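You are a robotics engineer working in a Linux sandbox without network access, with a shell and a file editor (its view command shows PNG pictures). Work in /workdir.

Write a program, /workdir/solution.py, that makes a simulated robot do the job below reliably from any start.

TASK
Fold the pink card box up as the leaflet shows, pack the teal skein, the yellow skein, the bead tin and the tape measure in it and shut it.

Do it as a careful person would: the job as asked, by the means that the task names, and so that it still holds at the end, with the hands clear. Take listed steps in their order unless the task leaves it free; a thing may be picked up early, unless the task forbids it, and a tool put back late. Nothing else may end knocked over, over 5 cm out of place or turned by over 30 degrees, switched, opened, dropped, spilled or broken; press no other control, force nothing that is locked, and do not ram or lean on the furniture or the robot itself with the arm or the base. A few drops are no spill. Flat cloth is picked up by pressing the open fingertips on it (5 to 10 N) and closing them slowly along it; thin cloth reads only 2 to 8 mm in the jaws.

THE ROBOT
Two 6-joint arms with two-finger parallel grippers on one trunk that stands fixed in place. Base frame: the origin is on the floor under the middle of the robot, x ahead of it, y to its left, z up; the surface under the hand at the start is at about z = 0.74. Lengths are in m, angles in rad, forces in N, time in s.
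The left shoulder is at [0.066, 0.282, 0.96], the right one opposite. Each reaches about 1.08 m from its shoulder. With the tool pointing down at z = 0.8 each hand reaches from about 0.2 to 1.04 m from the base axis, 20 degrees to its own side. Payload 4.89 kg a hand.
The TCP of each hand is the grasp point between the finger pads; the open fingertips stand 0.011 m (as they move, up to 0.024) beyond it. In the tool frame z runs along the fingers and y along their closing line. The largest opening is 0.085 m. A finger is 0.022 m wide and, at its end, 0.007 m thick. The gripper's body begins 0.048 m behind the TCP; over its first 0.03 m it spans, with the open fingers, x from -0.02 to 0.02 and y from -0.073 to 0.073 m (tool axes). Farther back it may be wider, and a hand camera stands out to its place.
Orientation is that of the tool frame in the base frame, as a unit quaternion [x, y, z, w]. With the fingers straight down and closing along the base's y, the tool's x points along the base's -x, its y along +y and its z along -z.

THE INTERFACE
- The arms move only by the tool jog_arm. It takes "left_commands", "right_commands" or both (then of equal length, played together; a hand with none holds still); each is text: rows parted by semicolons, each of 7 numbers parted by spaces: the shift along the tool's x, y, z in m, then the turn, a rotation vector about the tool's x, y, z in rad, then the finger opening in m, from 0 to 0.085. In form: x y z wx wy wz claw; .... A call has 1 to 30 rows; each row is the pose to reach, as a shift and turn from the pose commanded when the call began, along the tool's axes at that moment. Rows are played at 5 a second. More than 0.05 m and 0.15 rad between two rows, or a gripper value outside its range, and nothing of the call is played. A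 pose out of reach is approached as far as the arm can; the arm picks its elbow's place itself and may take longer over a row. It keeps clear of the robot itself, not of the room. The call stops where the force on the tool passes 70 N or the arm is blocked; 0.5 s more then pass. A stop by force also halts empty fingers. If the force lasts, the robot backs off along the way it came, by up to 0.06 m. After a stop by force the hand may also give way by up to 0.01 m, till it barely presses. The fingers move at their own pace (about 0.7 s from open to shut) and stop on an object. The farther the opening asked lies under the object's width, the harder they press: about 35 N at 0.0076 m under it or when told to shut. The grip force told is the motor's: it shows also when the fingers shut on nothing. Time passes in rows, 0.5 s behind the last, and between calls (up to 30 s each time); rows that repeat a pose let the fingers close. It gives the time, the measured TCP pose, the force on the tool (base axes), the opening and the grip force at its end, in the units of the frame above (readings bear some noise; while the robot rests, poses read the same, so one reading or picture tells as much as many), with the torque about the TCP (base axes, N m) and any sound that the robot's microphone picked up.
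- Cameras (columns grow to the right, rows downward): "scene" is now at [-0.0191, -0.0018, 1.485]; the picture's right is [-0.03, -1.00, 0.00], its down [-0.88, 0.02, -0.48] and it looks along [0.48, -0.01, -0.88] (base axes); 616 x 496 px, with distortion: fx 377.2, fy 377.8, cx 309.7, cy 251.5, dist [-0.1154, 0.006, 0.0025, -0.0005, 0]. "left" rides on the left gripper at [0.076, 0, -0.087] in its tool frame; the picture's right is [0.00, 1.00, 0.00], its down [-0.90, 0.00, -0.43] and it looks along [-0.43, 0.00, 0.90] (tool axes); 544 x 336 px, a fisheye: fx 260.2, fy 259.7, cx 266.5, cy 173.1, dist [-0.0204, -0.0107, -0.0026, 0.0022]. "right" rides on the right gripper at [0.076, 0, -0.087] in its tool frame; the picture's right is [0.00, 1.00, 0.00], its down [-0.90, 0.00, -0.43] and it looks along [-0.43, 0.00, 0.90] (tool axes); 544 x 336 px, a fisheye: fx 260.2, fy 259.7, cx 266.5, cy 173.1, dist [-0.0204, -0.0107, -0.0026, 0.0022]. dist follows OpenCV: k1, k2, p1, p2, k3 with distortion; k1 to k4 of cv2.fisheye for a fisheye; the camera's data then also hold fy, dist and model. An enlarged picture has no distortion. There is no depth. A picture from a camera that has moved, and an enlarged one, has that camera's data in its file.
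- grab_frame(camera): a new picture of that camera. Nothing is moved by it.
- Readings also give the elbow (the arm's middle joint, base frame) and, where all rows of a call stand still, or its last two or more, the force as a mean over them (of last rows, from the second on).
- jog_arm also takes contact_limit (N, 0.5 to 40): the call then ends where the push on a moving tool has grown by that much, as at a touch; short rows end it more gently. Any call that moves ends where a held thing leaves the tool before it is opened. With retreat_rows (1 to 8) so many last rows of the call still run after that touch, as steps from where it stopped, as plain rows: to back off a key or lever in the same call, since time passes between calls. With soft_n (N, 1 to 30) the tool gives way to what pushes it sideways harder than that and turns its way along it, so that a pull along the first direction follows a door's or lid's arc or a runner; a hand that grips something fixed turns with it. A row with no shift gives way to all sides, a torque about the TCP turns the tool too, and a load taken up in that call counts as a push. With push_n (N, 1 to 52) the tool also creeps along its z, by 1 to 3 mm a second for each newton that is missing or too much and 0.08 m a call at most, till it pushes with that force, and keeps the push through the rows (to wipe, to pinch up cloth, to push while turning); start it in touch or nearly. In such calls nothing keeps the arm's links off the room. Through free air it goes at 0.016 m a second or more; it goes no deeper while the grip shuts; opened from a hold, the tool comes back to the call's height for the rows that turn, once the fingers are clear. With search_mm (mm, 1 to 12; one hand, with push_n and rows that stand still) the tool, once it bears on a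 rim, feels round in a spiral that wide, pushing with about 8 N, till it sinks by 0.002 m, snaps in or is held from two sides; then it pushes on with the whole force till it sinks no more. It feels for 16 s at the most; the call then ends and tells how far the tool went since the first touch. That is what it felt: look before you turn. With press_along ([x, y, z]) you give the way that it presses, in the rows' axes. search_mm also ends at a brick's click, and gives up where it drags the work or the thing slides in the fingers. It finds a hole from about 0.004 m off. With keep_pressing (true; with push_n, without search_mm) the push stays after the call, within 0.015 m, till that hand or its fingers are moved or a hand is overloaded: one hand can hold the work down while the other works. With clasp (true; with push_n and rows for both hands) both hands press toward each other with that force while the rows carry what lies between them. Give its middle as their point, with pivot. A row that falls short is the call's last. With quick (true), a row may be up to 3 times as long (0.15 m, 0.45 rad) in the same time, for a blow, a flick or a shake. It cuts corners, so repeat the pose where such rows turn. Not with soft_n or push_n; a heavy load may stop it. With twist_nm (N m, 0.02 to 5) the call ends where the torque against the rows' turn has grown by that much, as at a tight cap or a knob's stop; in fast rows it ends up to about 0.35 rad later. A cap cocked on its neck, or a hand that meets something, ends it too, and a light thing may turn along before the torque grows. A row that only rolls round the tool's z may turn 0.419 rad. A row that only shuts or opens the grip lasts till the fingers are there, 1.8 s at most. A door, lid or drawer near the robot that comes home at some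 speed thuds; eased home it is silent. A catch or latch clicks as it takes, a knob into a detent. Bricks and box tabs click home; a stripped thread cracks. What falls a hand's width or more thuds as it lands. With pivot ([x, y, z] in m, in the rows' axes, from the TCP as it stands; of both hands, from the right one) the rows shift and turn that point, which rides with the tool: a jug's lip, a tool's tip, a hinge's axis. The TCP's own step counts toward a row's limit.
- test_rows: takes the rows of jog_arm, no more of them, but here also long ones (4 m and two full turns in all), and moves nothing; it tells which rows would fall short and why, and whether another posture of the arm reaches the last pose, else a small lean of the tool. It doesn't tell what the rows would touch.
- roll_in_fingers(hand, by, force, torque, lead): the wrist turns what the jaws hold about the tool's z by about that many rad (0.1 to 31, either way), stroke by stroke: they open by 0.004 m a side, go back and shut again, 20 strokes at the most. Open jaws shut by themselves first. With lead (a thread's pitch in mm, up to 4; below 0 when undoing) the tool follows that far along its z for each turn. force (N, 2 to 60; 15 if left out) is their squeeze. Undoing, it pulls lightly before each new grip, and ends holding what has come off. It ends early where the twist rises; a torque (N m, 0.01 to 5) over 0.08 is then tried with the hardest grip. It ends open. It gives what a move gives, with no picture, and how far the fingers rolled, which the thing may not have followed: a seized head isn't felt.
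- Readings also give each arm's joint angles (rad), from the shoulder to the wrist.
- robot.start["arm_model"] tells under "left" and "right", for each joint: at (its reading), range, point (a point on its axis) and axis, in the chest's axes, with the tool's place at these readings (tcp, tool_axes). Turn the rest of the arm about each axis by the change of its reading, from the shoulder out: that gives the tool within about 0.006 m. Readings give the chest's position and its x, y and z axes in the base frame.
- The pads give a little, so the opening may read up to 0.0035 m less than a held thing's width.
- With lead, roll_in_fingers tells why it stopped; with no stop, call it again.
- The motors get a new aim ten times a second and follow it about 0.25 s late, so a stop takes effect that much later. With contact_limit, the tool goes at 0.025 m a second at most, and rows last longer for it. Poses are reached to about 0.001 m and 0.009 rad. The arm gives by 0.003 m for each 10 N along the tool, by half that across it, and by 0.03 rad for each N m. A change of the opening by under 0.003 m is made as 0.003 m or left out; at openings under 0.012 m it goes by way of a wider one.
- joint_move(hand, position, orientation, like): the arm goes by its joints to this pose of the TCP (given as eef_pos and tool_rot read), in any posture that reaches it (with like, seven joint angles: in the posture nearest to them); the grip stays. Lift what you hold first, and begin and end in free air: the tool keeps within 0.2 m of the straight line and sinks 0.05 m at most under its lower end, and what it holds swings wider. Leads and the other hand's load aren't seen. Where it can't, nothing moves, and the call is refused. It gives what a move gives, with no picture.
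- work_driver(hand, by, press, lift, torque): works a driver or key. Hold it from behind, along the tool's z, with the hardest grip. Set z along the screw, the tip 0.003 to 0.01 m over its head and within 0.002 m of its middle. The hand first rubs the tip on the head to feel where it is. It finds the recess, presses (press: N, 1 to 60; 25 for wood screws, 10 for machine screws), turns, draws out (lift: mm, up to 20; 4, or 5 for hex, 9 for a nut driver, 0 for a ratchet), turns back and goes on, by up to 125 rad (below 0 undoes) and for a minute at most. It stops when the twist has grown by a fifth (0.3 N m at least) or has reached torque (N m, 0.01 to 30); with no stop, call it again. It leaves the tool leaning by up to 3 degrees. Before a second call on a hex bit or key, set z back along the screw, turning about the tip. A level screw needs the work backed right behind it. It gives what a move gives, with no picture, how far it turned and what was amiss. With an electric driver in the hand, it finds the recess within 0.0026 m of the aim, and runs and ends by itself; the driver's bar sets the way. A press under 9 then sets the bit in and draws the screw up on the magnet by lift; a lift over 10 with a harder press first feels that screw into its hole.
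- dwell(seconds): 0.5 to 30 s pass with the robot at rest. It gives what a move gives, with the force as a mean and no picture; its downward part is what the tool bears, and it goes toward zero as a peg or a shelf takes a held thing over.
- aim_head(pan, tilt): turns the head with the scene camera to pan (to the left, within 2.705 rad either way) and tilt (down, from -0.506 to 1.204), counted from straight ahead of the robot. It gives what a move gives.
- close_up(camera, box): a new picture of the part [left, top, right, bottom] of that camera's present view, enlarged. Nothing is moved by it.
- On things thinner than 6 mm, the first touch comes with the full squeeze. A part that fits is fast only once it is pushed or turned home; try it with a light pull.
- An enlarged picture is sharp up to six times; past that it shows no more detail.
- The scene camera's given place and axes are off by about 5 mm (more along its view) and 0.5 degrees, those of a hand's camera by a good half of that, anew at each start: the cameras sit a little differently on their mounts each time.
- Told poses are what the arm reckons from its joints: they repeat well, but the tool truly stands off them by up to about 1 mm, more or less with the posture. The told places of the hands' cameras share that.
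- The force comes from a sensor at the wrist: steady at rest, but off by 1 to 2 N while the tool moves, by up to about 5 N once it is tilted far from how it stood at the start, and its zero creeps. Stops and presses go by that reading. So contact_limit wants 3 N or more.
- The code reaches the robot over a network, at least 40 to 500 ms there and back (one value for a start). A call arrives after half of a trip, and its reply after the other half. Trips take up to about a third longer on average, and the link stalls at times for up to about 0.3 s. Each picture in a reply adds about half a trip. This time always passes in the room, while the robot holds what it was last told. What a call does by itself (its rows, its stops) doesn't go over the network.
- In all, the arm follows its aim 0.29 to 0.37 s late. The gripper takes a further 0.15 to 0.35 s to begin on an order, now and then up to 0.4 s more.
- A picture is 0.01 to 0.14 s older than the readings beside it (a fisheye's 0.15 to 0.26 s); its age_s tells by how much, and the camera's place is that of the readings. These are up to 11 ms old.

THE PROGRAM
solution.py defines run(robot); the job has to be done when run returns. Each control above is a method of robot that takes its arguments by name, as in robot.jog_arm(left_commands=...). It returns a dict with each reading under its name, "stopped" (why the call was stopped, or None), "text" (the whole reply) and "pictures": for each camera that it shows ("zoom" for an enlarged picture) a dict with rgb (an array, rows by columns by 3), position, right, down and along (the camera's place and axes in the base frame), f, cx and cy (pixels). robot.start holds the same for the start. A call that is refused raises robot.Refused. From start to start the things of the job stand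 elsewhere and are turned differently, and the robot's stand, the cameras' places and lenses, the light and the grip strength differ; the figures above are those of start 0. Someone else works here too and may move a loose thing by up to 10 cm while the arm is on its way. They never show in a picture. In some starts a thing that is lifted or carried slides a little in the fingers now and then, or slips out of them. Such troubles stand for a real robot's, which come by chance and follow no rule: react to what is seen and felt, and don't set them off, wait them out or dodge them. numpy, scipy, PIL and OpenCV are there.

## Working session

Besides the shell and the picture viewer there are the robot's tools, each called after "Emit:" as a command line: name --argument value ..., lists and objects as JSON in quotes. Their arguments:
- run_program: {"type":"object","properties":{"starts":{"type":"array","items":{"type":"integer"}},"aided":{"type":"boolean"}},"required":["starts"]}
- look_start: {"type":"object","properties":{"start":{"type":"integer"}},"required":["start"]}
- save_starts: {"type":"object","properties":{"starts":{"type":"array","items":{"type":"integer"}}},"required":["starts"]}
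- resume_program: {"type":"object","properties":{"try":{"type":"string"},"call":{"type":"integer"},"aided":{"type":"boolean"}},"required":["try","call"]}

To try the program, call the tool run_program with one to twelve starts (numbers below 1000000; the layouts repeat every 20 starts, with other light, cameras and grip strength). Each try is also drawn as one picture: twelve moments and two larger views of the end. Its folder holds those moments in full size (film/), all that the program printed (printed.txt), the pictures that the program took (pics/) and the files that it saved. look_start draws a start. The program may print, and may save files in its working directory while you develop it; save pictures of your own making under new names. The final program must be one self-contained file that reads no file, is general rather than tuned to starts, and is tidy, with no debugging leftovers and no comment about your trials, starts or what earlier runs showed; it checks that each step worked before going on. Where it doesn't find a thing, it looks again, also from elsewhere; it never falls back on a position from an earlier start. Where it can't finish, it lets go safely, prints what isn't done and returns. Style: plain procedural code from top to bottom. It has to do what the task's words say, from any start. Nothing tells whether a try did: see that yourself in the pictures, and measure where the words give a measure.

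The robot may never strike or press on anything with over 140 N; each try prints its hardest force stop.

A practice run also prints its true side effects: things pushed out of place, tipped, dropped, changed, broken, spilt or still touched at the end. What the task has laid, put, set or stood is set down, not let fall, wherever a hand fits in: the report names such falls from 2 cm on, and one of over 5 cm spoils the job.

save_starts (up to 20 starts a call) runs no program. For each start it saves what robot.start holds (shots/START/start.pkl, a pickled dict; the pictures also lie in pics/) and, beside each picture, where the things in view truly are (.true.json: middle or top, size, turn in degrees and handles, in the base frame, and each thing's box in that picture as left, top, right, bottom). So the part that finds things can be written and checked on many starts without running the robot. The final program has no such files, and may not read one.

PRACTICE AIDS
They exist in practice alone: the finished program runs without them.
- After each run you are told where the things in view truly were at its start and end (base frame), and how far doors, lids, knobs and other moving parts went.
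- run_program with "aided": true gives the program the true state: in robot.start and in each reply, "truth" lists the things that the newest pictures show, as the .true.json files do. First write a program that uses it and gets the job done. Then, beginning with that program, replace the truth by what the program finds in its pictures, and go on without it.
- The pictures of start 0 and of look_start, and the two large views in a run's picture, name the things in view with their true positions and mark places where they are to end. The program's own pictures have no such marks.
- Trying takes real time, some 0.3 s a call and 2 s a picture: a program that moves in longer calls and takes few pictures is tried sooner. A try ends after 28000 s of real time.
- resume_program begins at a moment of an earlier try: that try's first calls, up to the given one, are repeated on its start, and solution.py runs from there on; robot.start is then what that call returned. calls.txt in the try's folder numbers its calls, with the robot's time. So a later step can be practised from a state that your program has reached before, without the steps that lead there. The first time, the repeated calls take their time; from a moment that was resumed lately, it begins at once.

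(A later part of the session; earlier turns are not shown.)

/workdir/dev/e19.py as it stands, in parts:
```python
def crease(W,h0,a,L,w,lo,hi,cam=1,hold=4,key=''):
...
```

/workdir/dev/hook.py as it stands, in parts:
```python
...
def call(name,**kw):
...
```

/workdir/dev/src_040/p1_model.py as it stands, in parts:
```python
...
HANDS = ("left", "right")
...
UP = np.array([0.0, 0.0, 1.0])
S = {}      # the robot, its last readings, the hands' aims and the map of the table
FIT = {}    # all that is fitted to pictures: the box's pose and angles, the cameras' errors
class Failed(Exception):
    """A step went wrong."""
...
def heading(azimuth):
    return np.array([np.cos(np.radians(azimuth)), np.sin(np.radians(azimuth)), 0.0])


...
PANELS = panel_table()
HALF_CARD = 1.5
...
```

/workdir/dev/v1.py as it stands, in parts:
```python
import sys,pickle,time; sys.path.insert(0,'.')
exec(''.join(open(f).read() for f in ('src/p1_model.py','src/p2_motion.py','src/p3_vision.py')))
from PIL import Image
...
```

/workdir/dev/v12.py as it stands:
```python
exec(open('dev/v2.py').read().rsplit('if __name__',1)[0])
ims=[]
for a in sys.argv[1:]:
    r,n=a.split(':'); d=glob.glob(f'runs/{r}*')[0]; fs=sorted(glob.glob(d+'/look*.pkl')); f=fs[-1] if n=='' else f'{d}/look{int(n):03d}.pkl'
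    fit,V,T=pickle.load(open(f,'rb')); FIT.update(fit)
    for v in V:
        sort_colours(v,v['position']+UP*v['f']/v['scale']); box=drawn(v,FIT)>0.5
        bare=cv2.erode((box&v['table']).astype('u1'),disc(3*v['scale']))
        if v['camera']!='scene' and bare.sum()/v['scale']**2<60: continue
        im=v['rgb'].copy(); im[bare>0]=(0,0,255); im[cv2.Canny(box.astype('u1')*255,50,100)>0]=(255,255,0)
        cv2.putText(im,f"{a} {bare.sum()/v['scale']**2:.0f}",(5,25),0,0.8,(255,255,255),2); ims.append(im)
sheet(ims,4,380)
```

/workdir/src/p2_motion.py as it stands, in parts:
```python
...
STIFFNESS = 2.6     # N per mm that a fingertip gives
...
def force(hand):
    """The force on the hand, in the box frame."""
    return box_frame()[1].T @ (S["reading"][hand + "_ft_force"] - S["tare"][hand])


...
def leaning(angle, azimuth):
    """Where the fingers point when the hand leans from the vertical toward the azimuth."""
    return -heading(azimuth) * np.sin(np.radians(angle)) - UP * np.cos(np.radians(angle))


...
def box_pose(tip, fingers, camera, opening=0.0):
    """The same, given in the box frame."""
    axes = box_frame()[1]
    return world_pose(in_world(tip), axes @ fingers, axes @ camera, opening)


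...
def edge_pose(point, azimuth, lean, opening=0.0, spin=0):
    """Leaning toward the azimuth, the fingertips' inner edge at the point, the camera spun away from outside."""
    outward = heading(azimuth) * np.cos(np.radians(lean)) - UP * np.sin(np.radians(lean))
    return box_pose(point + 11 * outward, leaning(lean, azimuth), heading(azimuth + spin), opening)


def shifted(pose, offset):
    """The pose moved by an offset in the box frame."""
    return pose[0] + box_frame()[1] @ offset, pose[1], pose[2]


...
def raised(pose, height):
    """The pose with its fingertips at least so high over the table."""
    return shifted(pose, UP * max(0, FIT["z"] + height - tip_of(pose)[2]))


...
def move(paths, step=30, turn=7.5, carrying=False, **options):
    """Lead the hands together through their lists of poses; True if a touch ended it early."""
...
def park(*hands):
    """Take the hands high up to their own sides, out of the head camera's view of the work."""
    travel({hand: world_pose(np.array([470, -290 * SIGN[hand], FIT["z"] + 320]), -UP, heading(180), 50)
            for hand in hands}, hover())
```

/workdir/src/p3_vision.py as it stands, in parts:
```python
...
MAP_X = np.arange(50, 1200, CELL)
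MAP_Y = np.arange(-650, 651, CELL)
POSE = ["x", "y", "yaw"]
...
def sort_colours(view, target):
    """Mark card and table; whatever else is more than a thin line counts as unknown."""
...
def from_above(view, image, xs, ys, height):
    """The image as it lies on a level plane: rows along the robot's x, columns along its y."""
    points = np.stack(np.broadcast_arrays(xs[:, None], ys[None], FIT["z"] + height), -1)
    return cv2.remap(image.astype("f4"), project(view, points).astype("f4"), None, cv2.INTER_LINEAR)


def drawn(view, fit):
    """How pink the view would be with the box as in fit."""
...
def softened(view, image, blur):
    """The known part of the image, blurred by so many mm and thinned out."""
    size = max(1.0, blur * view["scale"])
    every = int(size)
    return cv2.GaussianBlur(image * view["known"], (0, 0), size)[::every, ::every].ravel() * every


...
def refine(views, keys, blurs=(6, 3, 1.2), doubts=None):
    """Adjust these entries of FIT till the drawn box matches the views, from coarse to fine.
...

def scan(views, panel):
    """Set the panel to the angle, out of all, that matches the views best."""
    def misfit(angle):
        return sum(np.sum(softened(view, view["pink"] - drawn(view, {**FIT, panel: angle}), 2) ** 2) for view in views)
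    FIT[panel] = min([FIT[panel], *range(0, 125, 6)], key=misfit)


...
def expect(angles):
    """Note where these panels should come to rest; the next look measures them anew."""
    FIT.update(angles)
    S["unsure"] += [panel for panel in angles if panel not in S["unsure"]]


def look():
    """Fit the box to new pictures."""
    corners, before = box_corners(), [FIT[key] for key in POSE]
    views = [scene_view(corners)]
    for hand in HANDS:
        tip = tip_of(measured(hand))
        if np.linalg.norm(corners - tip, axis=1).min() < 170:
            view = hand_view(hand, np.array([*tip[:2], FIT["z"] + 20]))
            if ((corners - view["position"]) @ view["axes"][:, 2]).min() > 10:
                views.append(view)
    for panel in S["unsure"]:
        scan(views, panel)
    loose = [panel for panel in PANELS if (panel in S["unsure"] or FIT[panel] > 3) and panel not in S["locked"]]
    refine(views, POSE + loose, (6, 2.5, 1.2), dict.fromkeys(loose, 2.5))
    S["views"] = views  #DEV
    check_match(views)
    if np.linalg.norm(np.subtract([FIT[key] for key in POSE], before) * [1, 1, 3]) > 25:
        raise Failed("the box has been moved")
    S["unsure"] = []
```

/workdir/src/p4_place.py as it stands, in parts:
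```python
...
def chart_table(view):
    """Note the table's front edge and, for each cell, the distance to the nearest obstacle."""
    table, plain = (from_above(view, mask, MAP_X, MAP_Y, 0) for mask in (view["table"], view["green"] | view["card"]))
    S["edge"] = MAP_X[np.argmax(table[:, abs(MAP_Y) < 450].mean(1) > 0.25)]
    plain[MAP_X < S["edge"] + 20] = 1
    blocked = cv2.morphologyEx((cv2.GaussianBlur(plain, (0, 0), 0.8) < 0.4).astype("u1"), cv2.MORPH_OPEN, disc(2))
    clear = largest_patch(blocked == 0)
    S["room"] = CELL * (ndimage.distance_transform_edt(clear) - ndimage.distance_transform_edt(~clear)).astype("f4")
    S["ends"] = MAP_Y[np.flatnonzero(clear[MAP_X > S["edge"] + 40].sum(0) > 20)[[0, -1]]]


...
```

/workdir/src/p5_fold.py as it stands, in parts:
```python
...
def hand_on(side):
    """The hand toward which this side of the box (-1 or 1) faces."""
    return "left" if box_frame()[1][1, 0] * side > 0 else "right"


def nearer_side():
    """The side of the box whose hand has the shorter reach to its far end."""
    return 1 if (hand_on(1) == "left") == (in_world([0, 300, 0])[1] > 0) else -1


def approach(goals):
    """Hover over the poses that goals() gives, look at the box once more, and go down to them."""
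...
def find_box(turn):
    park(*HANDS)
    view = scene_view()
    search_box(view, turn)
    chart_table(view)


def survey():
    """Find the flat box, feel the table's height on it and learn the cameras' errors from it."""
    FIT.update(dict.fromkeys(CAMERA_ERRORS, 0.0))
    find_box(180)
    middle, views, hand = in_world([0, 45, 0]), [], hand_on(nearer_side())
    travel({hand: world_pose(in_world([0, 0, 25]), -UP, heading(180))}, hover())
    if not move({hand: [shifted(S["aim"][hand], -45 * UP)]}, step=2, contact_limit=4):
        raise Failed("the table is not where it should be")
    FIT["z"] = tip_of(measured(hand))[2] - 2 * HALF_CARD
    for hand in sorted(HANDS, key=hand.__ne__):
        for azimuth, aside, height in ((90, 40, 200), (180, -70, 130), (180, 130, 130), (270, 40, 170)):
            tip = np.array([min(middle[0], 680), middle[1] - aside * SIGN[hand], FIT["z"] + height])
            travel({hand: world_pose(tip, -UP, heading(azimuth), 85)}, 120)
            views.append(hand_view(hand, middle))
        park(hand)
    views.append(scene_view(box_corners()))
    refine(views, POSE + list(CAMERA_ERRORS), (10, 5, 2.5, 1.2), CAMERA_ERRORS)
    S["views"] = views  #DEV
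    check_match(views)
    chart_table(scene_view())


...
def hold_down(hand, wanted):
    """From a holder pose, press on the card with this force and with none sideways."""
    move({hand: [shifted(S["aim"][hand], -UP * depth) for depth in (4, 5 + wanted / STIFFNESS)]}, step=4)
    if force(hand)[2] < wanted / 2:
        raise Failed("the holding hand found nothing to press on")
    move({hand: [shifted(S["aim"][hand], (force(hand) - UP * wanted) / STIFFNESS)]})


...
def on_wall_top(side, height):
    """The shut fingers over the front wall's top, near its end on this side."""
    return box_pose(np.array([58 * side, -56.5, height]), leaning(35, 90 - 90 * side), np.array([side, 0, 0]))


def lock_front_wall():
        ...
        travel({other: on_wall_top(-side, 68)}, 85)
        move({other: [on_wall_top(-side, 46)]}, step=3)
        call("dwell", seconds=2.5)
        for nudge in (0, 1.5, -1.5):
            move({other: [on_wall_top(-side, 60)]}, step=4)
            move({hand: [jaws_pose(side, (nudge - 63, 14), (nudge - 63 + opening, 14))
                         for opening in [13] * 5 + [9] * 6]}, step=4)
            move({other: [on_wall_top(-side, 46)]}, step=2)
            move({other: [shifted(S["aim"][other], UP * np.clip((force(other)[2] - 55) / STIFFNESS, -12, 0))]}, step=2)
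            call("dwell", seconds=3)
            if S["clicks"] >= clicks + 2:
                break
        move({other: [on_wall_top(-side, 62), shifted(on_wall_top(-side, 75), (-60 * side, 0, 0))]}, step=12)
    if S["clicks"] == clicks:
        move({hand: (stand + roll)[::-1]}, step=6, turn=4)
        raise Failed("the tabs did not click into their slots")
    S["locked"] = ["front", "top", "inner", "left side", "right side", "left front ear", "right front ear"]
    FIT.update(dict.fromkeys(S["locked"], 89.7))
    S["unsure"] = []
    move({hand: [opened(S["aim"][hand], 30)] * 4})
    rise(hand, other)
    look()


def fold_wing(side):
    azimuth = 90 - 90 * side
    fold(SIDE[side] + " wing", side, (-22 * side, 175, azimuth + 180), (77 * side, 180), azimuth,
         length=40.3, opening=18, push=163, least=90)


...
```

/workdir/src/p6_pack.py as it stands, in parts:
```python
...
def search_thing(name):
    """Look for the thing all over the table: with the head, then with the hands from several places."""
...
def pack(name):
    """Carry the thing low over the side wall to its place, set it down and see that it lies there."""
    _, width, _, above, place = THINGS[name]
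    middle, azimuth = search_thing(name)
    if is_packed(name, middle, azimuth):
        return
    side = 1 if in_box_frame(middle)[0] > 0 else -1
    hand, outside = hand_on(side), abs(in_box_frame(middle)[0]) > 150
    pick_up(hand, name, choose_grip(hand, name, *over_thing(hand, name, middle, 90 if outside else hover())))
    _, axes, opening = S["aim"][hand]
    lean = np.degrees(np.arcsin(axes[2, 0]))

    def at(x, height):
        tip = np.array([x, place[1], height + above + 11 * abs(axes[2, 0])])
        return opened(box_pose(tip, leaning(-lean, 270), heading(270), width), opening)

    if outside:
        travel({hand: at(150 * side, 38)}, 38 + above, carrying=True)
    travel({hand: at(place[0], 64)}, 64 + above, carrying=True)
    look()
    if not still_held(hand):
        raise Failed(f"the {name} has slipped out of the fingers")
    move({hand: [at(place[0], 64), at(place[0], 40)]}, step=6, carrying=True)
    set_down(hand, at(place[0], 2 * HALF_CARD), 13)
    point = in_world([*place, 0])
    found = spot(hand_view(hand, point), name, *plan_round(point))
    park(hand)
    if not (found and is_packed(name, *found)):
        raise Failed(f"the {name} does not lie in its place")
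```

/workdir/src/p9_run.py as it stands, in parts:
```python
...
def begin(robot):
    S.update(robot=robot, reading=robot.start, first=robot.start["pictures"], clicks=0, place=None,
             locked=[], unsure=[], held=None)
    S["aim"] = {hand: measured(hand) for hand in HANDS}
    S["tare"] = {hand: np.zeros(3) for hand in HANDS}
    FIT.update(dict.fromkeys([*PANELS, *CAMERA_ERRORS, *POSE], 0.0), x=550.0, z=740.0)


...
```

```bash
cd /workdir && cat dev/v2.py | head -40; python3 dev/v12.py 042_start0:303 042_start0:380 042_start0:424 042_start15:389
```

```text
import sys,pickle,time,json,glob; sys.path.insert(0,'.')
exec(''.join(open(f).read() for f in sorted(glob.glob('src/p*.py'))))
exec(open('dev/v1.py').read().split("from PIL import Image")[1].split("if __name__")[0]); from PIL import Image
def start_view(s):
    p=pickle.load(open(f'shots/{s}/start.pkl','rb'))['pictures']['scene']
    K=np.array([[p['f'],0,p['cx']],[0,p['fy'],p['cy']],[0,0,1]]); K2=K.copy(); K2[0,0]=K2[1,1]=330
    q=dict(p,rgb=cv2.undistort(p['rgb'],K,np.array(p['dist']),None,K2),f=330)
    return mkview(dict(pic=q,cam='scene'),np.array([550,0,740.]))
def draw(im,polys,pose,col):
    for o in polys:
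        P=np.array(o,float)@turned(UP,pose[2])[:2,:2].T+pose[:2]
        cv2.polylines(im,[np.round(np.c_[(650-P[:,1])/2.5,(1200-P[:,0])/2.5]).astype('i4')],True,col)
if __name__=='__main__':
  ims=[]
  for s in (map(int,sys.argv[1:]) if sys.argv[1:] else range(20)):
    reset(); v=start_view(s); search_box(v,180); chart_table(v); t=time.time()
    im=from_above(v,v['rgb'],np.arange(1200,50,-2.5),np.arange(650,-650,-2.5),0).astype('u1')
    blk=cv2.resize((S['room']<0)[::-1,::-1].astype('u1'),im.shape[1::-1])>0; im[blk]=im[blk]//2+[0,0,90]
    room=[float(ndimage.map_coordinates(S['room'],((np.array([in_world(np.array([k*170,y,0]))[:2] for y in(-33,0,33)])-[50,-650])/5).T,order=1).min()) for k in(-1,1)]
    out=f"{s} e{S['edge']} ends{S['ends']} pose {np.round([FIT[k] for k in POSE])} sides {np.round(room)}"
    FIT['left side' if room[0]>room[1] else 'right side']=76
    for place,col,fold in (('tray',(255,255,0),{}),('lid',(0,255,255),{'left side':90,'right side':90,'front':90,'top':90,'inner':90,**{h+e:85 for h in HANDS for e in(' front ear',' back ear')}}),('shut',(255,0,0),{'flap':56,'left wing':92,'right wing':92})):
        FIT.update(fold); S['debug']=None; path=plan_slide(place)
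        if path:
            for p in path[::5]: draw(im,[PANELS['base'][3]],p,(255,255,255))
            FIT.update(zip(POSE,path[-1]))
        draw(im,PLACES[place]['table'],np.array([FIT[k] for k in POSE]),col)
        out+=f" | {place} n{len(path)} {np.round(path[-1]) if path else ''} {np.round(S['debug']) if S['debug'] else ''}"
    print(out.replace('. ',' ').replace('.]',']'),round(time.time()-t,1)); cv2.putText(im,str(s),(5,25),0,0.9,(255,0,0),2); ims.append(im)
  sheet(ims,5,390)
```

View /workdir/dev/m0.png

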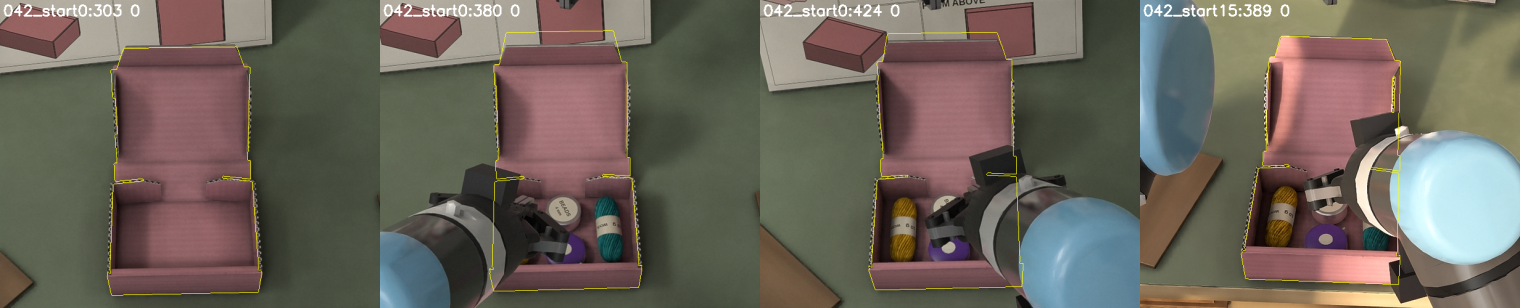

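```bash
cd /workdir && cp -r src dev/src_042 && python3 - <<'E'
import re
def sub(f,a,b):
    s=open(f).read(); assert s.count(a)==1,(f,a,s.count(a)); open(f,'w').write(s.replace(a,b))
# look: only touched panels once the tray is locked
sub('src/p3_vision.py','''    loose = [panel for panel in PANELS if (panel in S["unsure"] or FIT[panel] > 3) and panel not in S["locked"]]
''','''    # Till the front wall is locked, folding one panel may shift the others.
    loose = [panel for panel in PANELS if panel in S["unsure"] or (FIT[panel] > 3 and not S["locked"])]
''')
sub('src/p9_run.py','locked=[], unsure','locked=False, unsure')
sub('src/p5_fold.py','''    S["locked"] = ["front", "top", "inner", "left side", "right side", "left front ear", "right front ear"]
    FIT.update(dict.fromkeys(S["locked"], 89.7))
    S["unsure"] = []
''','''    FIT.update(dict.fromkeys(["front", "top", "inner", "left side", "right side", "left front ear", "right front ear"],
                             89.7))
    S.update(locked=True, unsure=[])
''')
sub('src/p5_fold.py','np.array([58 * side, -56.5, height])','np.array([58 * side, -58, height])')
sub('src/p5_fold.py','''            move({other: [shifted(S["aim"][other], UP * np.clip((force(other)[2] - 55) / STIFFNESS, -12, 0))]}, step=2)
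            call("dwell", seconds=3)
            if S["clicks"] >= clicks + 2:
''','''            if S["clicks"] < clicks + 2:
                move({other: [shifted(S["aim"][other], (force(other) - 52 * UP) / STIFFNESS)] * 8}, step=2)
            if S["clicks"] >= clicks + 2:
''')
sub('src/p5_fold.py','push=163, least=90','push=166, least=90')
sub('src/p4_place.py','''    table, plain = (from_above(view, mask, MAP_X, MAP_Y, 0) for mask in (view["table"], view["green"] | view["card"]))
''','''    plain = view["green"] | view["card"] | (drawn(view, FIT) > 0.5)
    table, plain = (from_above(view, mask, MAP_X, MAP_Y, 0) for mask in (view["table"], plain))
''')
sub('src/p6_pack.py','''    middle, azimuth = search_thing(name)
''','''    park(*HANDS)
    middle, azimuth = search_thing(name)
''')
sub('src/p6_pack.py','''    park(hand)
    if not (found and is_packed''','''    if not (found and is_packed''')
E
grep -n "on_wall\b\|on_wall(" src/*.py; dev/tr 042_start15 386 408 200
```

```text
src/p7_shut.py:36:    def on_wall():
src/p7_shut.py:40:    approach(lambda: {other: on_wall(), hand: behind_lid(start, gap=22)})
386 approach l(-7 206 171) F(-0 -0 0) w0|r(35 -57 172) F(2 0 -1) w0 g292  
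389 look(0) (569 68 -90) err(0 -0 0) rw 98/100
390 approach l(-8 205 92) F(-0 -0 0) w0|r(35 -57 63) F(2 1 -1) w0 g294  
391 hold_down l(-8 205 92) F(0 -0 0) w0|r(35 -56 56) F(0 -0 6) w0 g294  
392 hold_down l(-8 205 92) F(0 0 0) w0|r(35 -56 56) F(1 -1 10) w0 g294  
393 shut_lid l(-7 12 96) F(0 1 0) w0|r(35 -57 56) F(1 -2 10) w0 g116  
394 shut_lid l(-7 13 97) F(0 0 1) w0|r(11 -65 130) F(0 -2 0) w0 g96  
395 shut_lid l(-7 12 96) F(-0 -0 0) w0|r(11 -61 107) F(0 -1 2) w0 g90  
396 shut_lid l(-8 59 70) F(0 -0 0) w0|r(11 -61 107) F(0 -1 2) w0 g141  
397 shut_lid l(-8 58 55) F(-0 0 1) w0|r(11 -61 107) F(0 -1 2) w0 g145  
398 shut_lid l(-8 56 53) F(0 2 7) w0|r(11 -60 53) F(1 -3 2) w0 g114  
399 shut_lid l(-8 56 53) F(-0 1 7) w0|r(92 -138 92) F(0 -0 -0) w0 g212  
400 shut_lid l(-8 56 51) F(-2 -0 16) w0|r(92 -138 92) F(0 -0 0) w0 g191  
401 shut_lid l(-7 56 51) F(-1 -0 16) w0|r(92 -138 92) F(0 -0 0) w0 g191  
402 shut_lid l(-7 54 63) F(-0 -0 2) w0|r(92 -138 92) F(0 -0 0) w0 g190  
403 shut_lid l(-8 54 161) F(0 -1 1) w0|r(92 -138 92) F(0 -0 0) w0 g200  
406 look(0) (565 67 -89) err(-0 -1 0) rw 98/98
407 let_go l(-9 55 191) F(-0 -1 1) w12|r(90 -146 119) F(1 -0 -0) w12 g210  
408 park l(-222 -93 320) F(0 -0 1) w51|- g492  
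```

```bash
cd /workdir && python3 - <<'E'
def sub(f,a,b):
    s=open(f).read(); assert s.count(a)==1,(f,a,s.count(a)); open(f,'w').write(s.replace(a,b))
sub('src/p3_vision.py','''def scan(views, panel):
    """Set the panel to the angle, out of all, that matches the views best."""
    def misfit(angle):
        return sum(np.sum(softened(view, view["pink"] - drawn(view, {**FIT, panel: angle}), 2) ** 2) for view in views)
    FIT[panel] = min([FIT[panel], *range(0, 125, 6)], key=misfit)
''','''def scan(views, panels):
    """Set the panels to the angles, out of all, that match the views best."""
    def misfit(angles):
        fit = {**FIT, **dict(zip(panels, angles))}
        return sum(np.sum(softened(view, view["pink"] - drawn(view, fit), 2) ** 2) for view in views)
    choices = [[FIT[panel], *range(0, 120, 6 * len(panels))] for panel in panels]
    FIT.update(zip(panels, min(itertools.product(*choices), key=misfit)))
''')
sub('src/p3_vision.py','''    for panel in S["unsure"]:
        scan(views, panel)
''','''    scan(views, S["unsure"])
''')
sub('src/p1_model.py','import re\n','import itertools\nimport re\n')
E
cat > dev/v14.py <<'E'
exec(open('dev/v2.py').read().rsplit('if __name__',1)[0])
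import re
N={'front':'front wall','top':'wall top','inner':'inner wall','back':'back wall','flap':'lid flap','left wing':'left lid wing','right wing':'right lid wing'}
def load(f):
    fit,V,T=pickle.load(open(f,'rb')); FIT.clear(); FIT.update(fit)
    for v in V: sort_colours(v,v['position']+UP*v['f']/v['scale'])
    return V,T
for d in sorted(glob.glob('runs/04[12]*')):
    L=open(d+'/trace.txt').read().splitlines()
    for l in L:
        m=re.match(r'(\d+)     \(',l)
        if not m: continue
        n=int(m.group(1))
        if 'lfe' in l or 'lbe' in l: ex={'left front ear':80,'left back ear':80}
        elif 'rfe' in l or 'rbe' in l: ex={'right front ear':80,'right back ear':80}
        elif 'back' in l and 'flap' not in l: ex={'back':37,'lid':5}
        elif 'back' in l: ex={'back':90,'lid':90}
        else: continue
        V,T=load(f'{d}/look{n:03d}.pkl'); old=[FIT[p] for p in ex]
        if 'back' in ex: FIT['flap']=56
        FIT.update(ex); t=time.time(); scan(V,list(ex)); sc=[FIT[p] for p in ex]; t=time.time()-t
        refine(V,POSE+list(ex),(6,2.5,1.2),dict.fromkeys(ex,2.5))
        print(d[5:],n,list(ex)[0],'old',np.round(old),'scan',sc,'new',np.round([FIT[p] for p in ex]),'true',[round(T[N.get(p,p)]['now']) for p in ex if N.get(p,p) in T],len(V),f'{t:.1f}s')
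E
python3 dev/v14.py
```

```text
041_start0 95 left front ear old [79. 79.] scan [80, 80] new [79. 80.] true [78, 81] 3 2.1s
041_start0 115 right front ear old [80. 80.] scan [80, 80] new [80. 80.] true [79, 80] 3 2.3s
041_start0 262 back old [37.  8.] scan [36, 12] new [36. 10.] true [0, 9] 3 2.1s
041_start8 98 left front ear old [80. 80.] scan [80, 80] new [80. 80.] true [80, 81] 3 2.1s
042_start0 96 left front ear old [79. 80.] scan [80, 80] new [80. 80.] true [79, 80] 3 2.0s
042_start0 116 right front ear old [80. 79.] scan [80, 80] new [80. 79.] true [79, 80] 3 1.9s
042_start0 277 back old [39.  6.] scan [36, 12] new [36. 10.] true [0, 10] 3 1.8s
042_start0 441 back old [87. 99.] scan [90, 84] new [88. 89.] true [87, 93] 3 2.4s
042_start15 94 left front ear old [79. 80.] scan [80, 80] new [79. 80.] true [80, 81] 3 2.0s
042_start15 114 right front ear old [80. 78.] scan [80, 80] new [80. 79.] true [81, 81] 3 2.0s
042_start15 287 back old [36.  8.] scan [37, 5] new [37.  6.] true [0, 9] 3 1.5s
042_start15 406 back old [86. 92.] scan [84, 96] new [86. 95.] true [87, 93] 3 1.9s
042_start8 98 left front ear old [80. 79.] scan [80, 80] new [80. 79.] true [80, 80] 3 1.6s
042_start8 118 right front ear old [79. 80.] scan [80, 80] new [79. 80.] true [79, 80] 3 2.0s
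042_start8 254 back old [36. 11.] scan [36, 12] new [36. 10.] true [0, 9] 3 1.9s
042_start8 370 back old [88. 92.] scan [90, 84] new [88. 90.] true [87, 93] 3 2.0s
```

```bash
cd /workdir && cat > src/p7_shut.py <<'E'


# ---------------------------------------------------------------- shutting
# The swing is the sum of the back wall's and the lid's angles: 180 when the box is shut.

def lid_swing():
    return FIT["back"] + FIT["lid"]


def along(angle):
    return np.array([0, np.cos(np.radians(angle)), np.sin(np.radians(angle))])


def on_lid(swing, distance):
    """The point in the lid's middle plane so far from its crease."""
    return np.array([0, 61.5, HALF_CARD]) + 47.8 * along(min(swing, 90)) + distance * along(swing)


def behind_lid(side, swing, gap=0, distance=None):
    """The shut fingers on the lid's outside: at its far edge while it is low, then ever nearer to its crease."""
    lean = np.clip(166 - swing, -6, 20)
    if swing < 70:
        point = on_lid(swing, 113.1) + HALF_CARD * along(swing - 90) + 16 * leaning(lean, 90) + (0, gap, 0)
    else:
        point = on_lid(swing, distance or np.interp(swing, (70, 100), (97, 78))) + (HALF_CARD + gap) * along(swing - 90)
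    return edge_pose(point + (8 * side, 0, 0), 90, lean, spin=-20 * side)


def pinning(side, swing, depth):
    """The fingers pressing next to the lid's crease, which keeps the back wall upright."""
    return shifted(behind_lid(side, swing, distance=18), -depth * UP)


def on_flap(side, swing, flap, gap=0):
    point = on_lid(swing, 113.1) + 25 * along(swing + flap) + (HALF_CARD + gap) * along(swing + flap - 90)
    return edge_pose(point + (12 * side, 0, 0), 270, np.interp(swing + flap, (195, 260), (14, 25)))


def tuck_in_flap(side):
    """Swing the lid over and pin it while the other hand leads the flap in; gives the depth of the pinning."""
    hand, other, start = hand_on(side), hand_on(-side), lid_swing()
    slack = 47.8 * (along(FIT["back"]) - along(min(start, 90)))[1]
    approach(lambda: {hand: behind_lid(side, start, gap=22 + slack),
                      other: box_pose(np.array([-35 * side, -50, 63.5]), leaning(45, 270 - 20 * side),
                                      heading(270 - 20 * side))})
    hold_down(other, 11)
    expect({"back": 54, "lid": 50})
    move({hand: [behind_lid(side, swing) for swing in np.linspace(min(start + 3, 125), 140, 24)]}, step=12)
    clear = shifted(S["aim"][other], (0, -53, 14))
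    move({other: [shifted(S["aim"][other], (0, -4, 8)), clear, raised(clear, 140), on_flap(-side, 140, 56, gap=18)]},
         step=20)
    move({other: [on_flap(-side, 140, 56), on_flap(-side, 142, 62)]}, step=6)
    move({hand: [behind_lid(side, 140, gap=12), pinning(side, 141, -12)]}, step=20)
    move({hand: [pinning(side, 141, 3)]}, step=4)
    depth = 3 + np.clip((7 - force(hand)[2]) / STIFFNESS, -4, 6)
    tuck = ((143, 72), (145, 84), (148, 96), (152, 104), (155, 105), (159, 105), (163, 105))
    move({other: [on_flap(-side, *angles) for angles in tuck],
          hand: [pinning(side, swing, depth) for swing, _ in tuck]}, step=4)
    move({other: [shifted(S["aim"][other], offset) for offset in ((0, -20, 4), (-80 * side, -80, 40))]}, step=20)
    return depth


def shut_lid():
    """Tuck the flap in, press the lid home and see that it stays there."""
    if lid_swing() >= 172:
        return
    side = nearer_side()
    hand, depth = hand_on(side), 4
    park(*HANDS)
    if lid_swing() < 150:
        depth = tuck_in_flap(side)
    else:
        approach(lambda: {hand: pinning(side, 163, -15)})
    move({hand: [pinning(side, swing, depth + 2) for swing in np.linspace(163, 181, 6)]}, step=3)
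    call("dwell", seconds=4)
    move({hand: [pinning(side, 181, -12)]}, step=3)
    expect({"back": 88, "lid": 92})
    move({hand: [pinning(side, 181, -110)]}, step=20)
    call("dwell", seconds=4)
    look()
    if lid_swing() < 172:
        S["unsure"] = ["back", "lid"]
        raise Failed("the lid does not stay shut")
E
dev/mk
```

```text
(no output)
```

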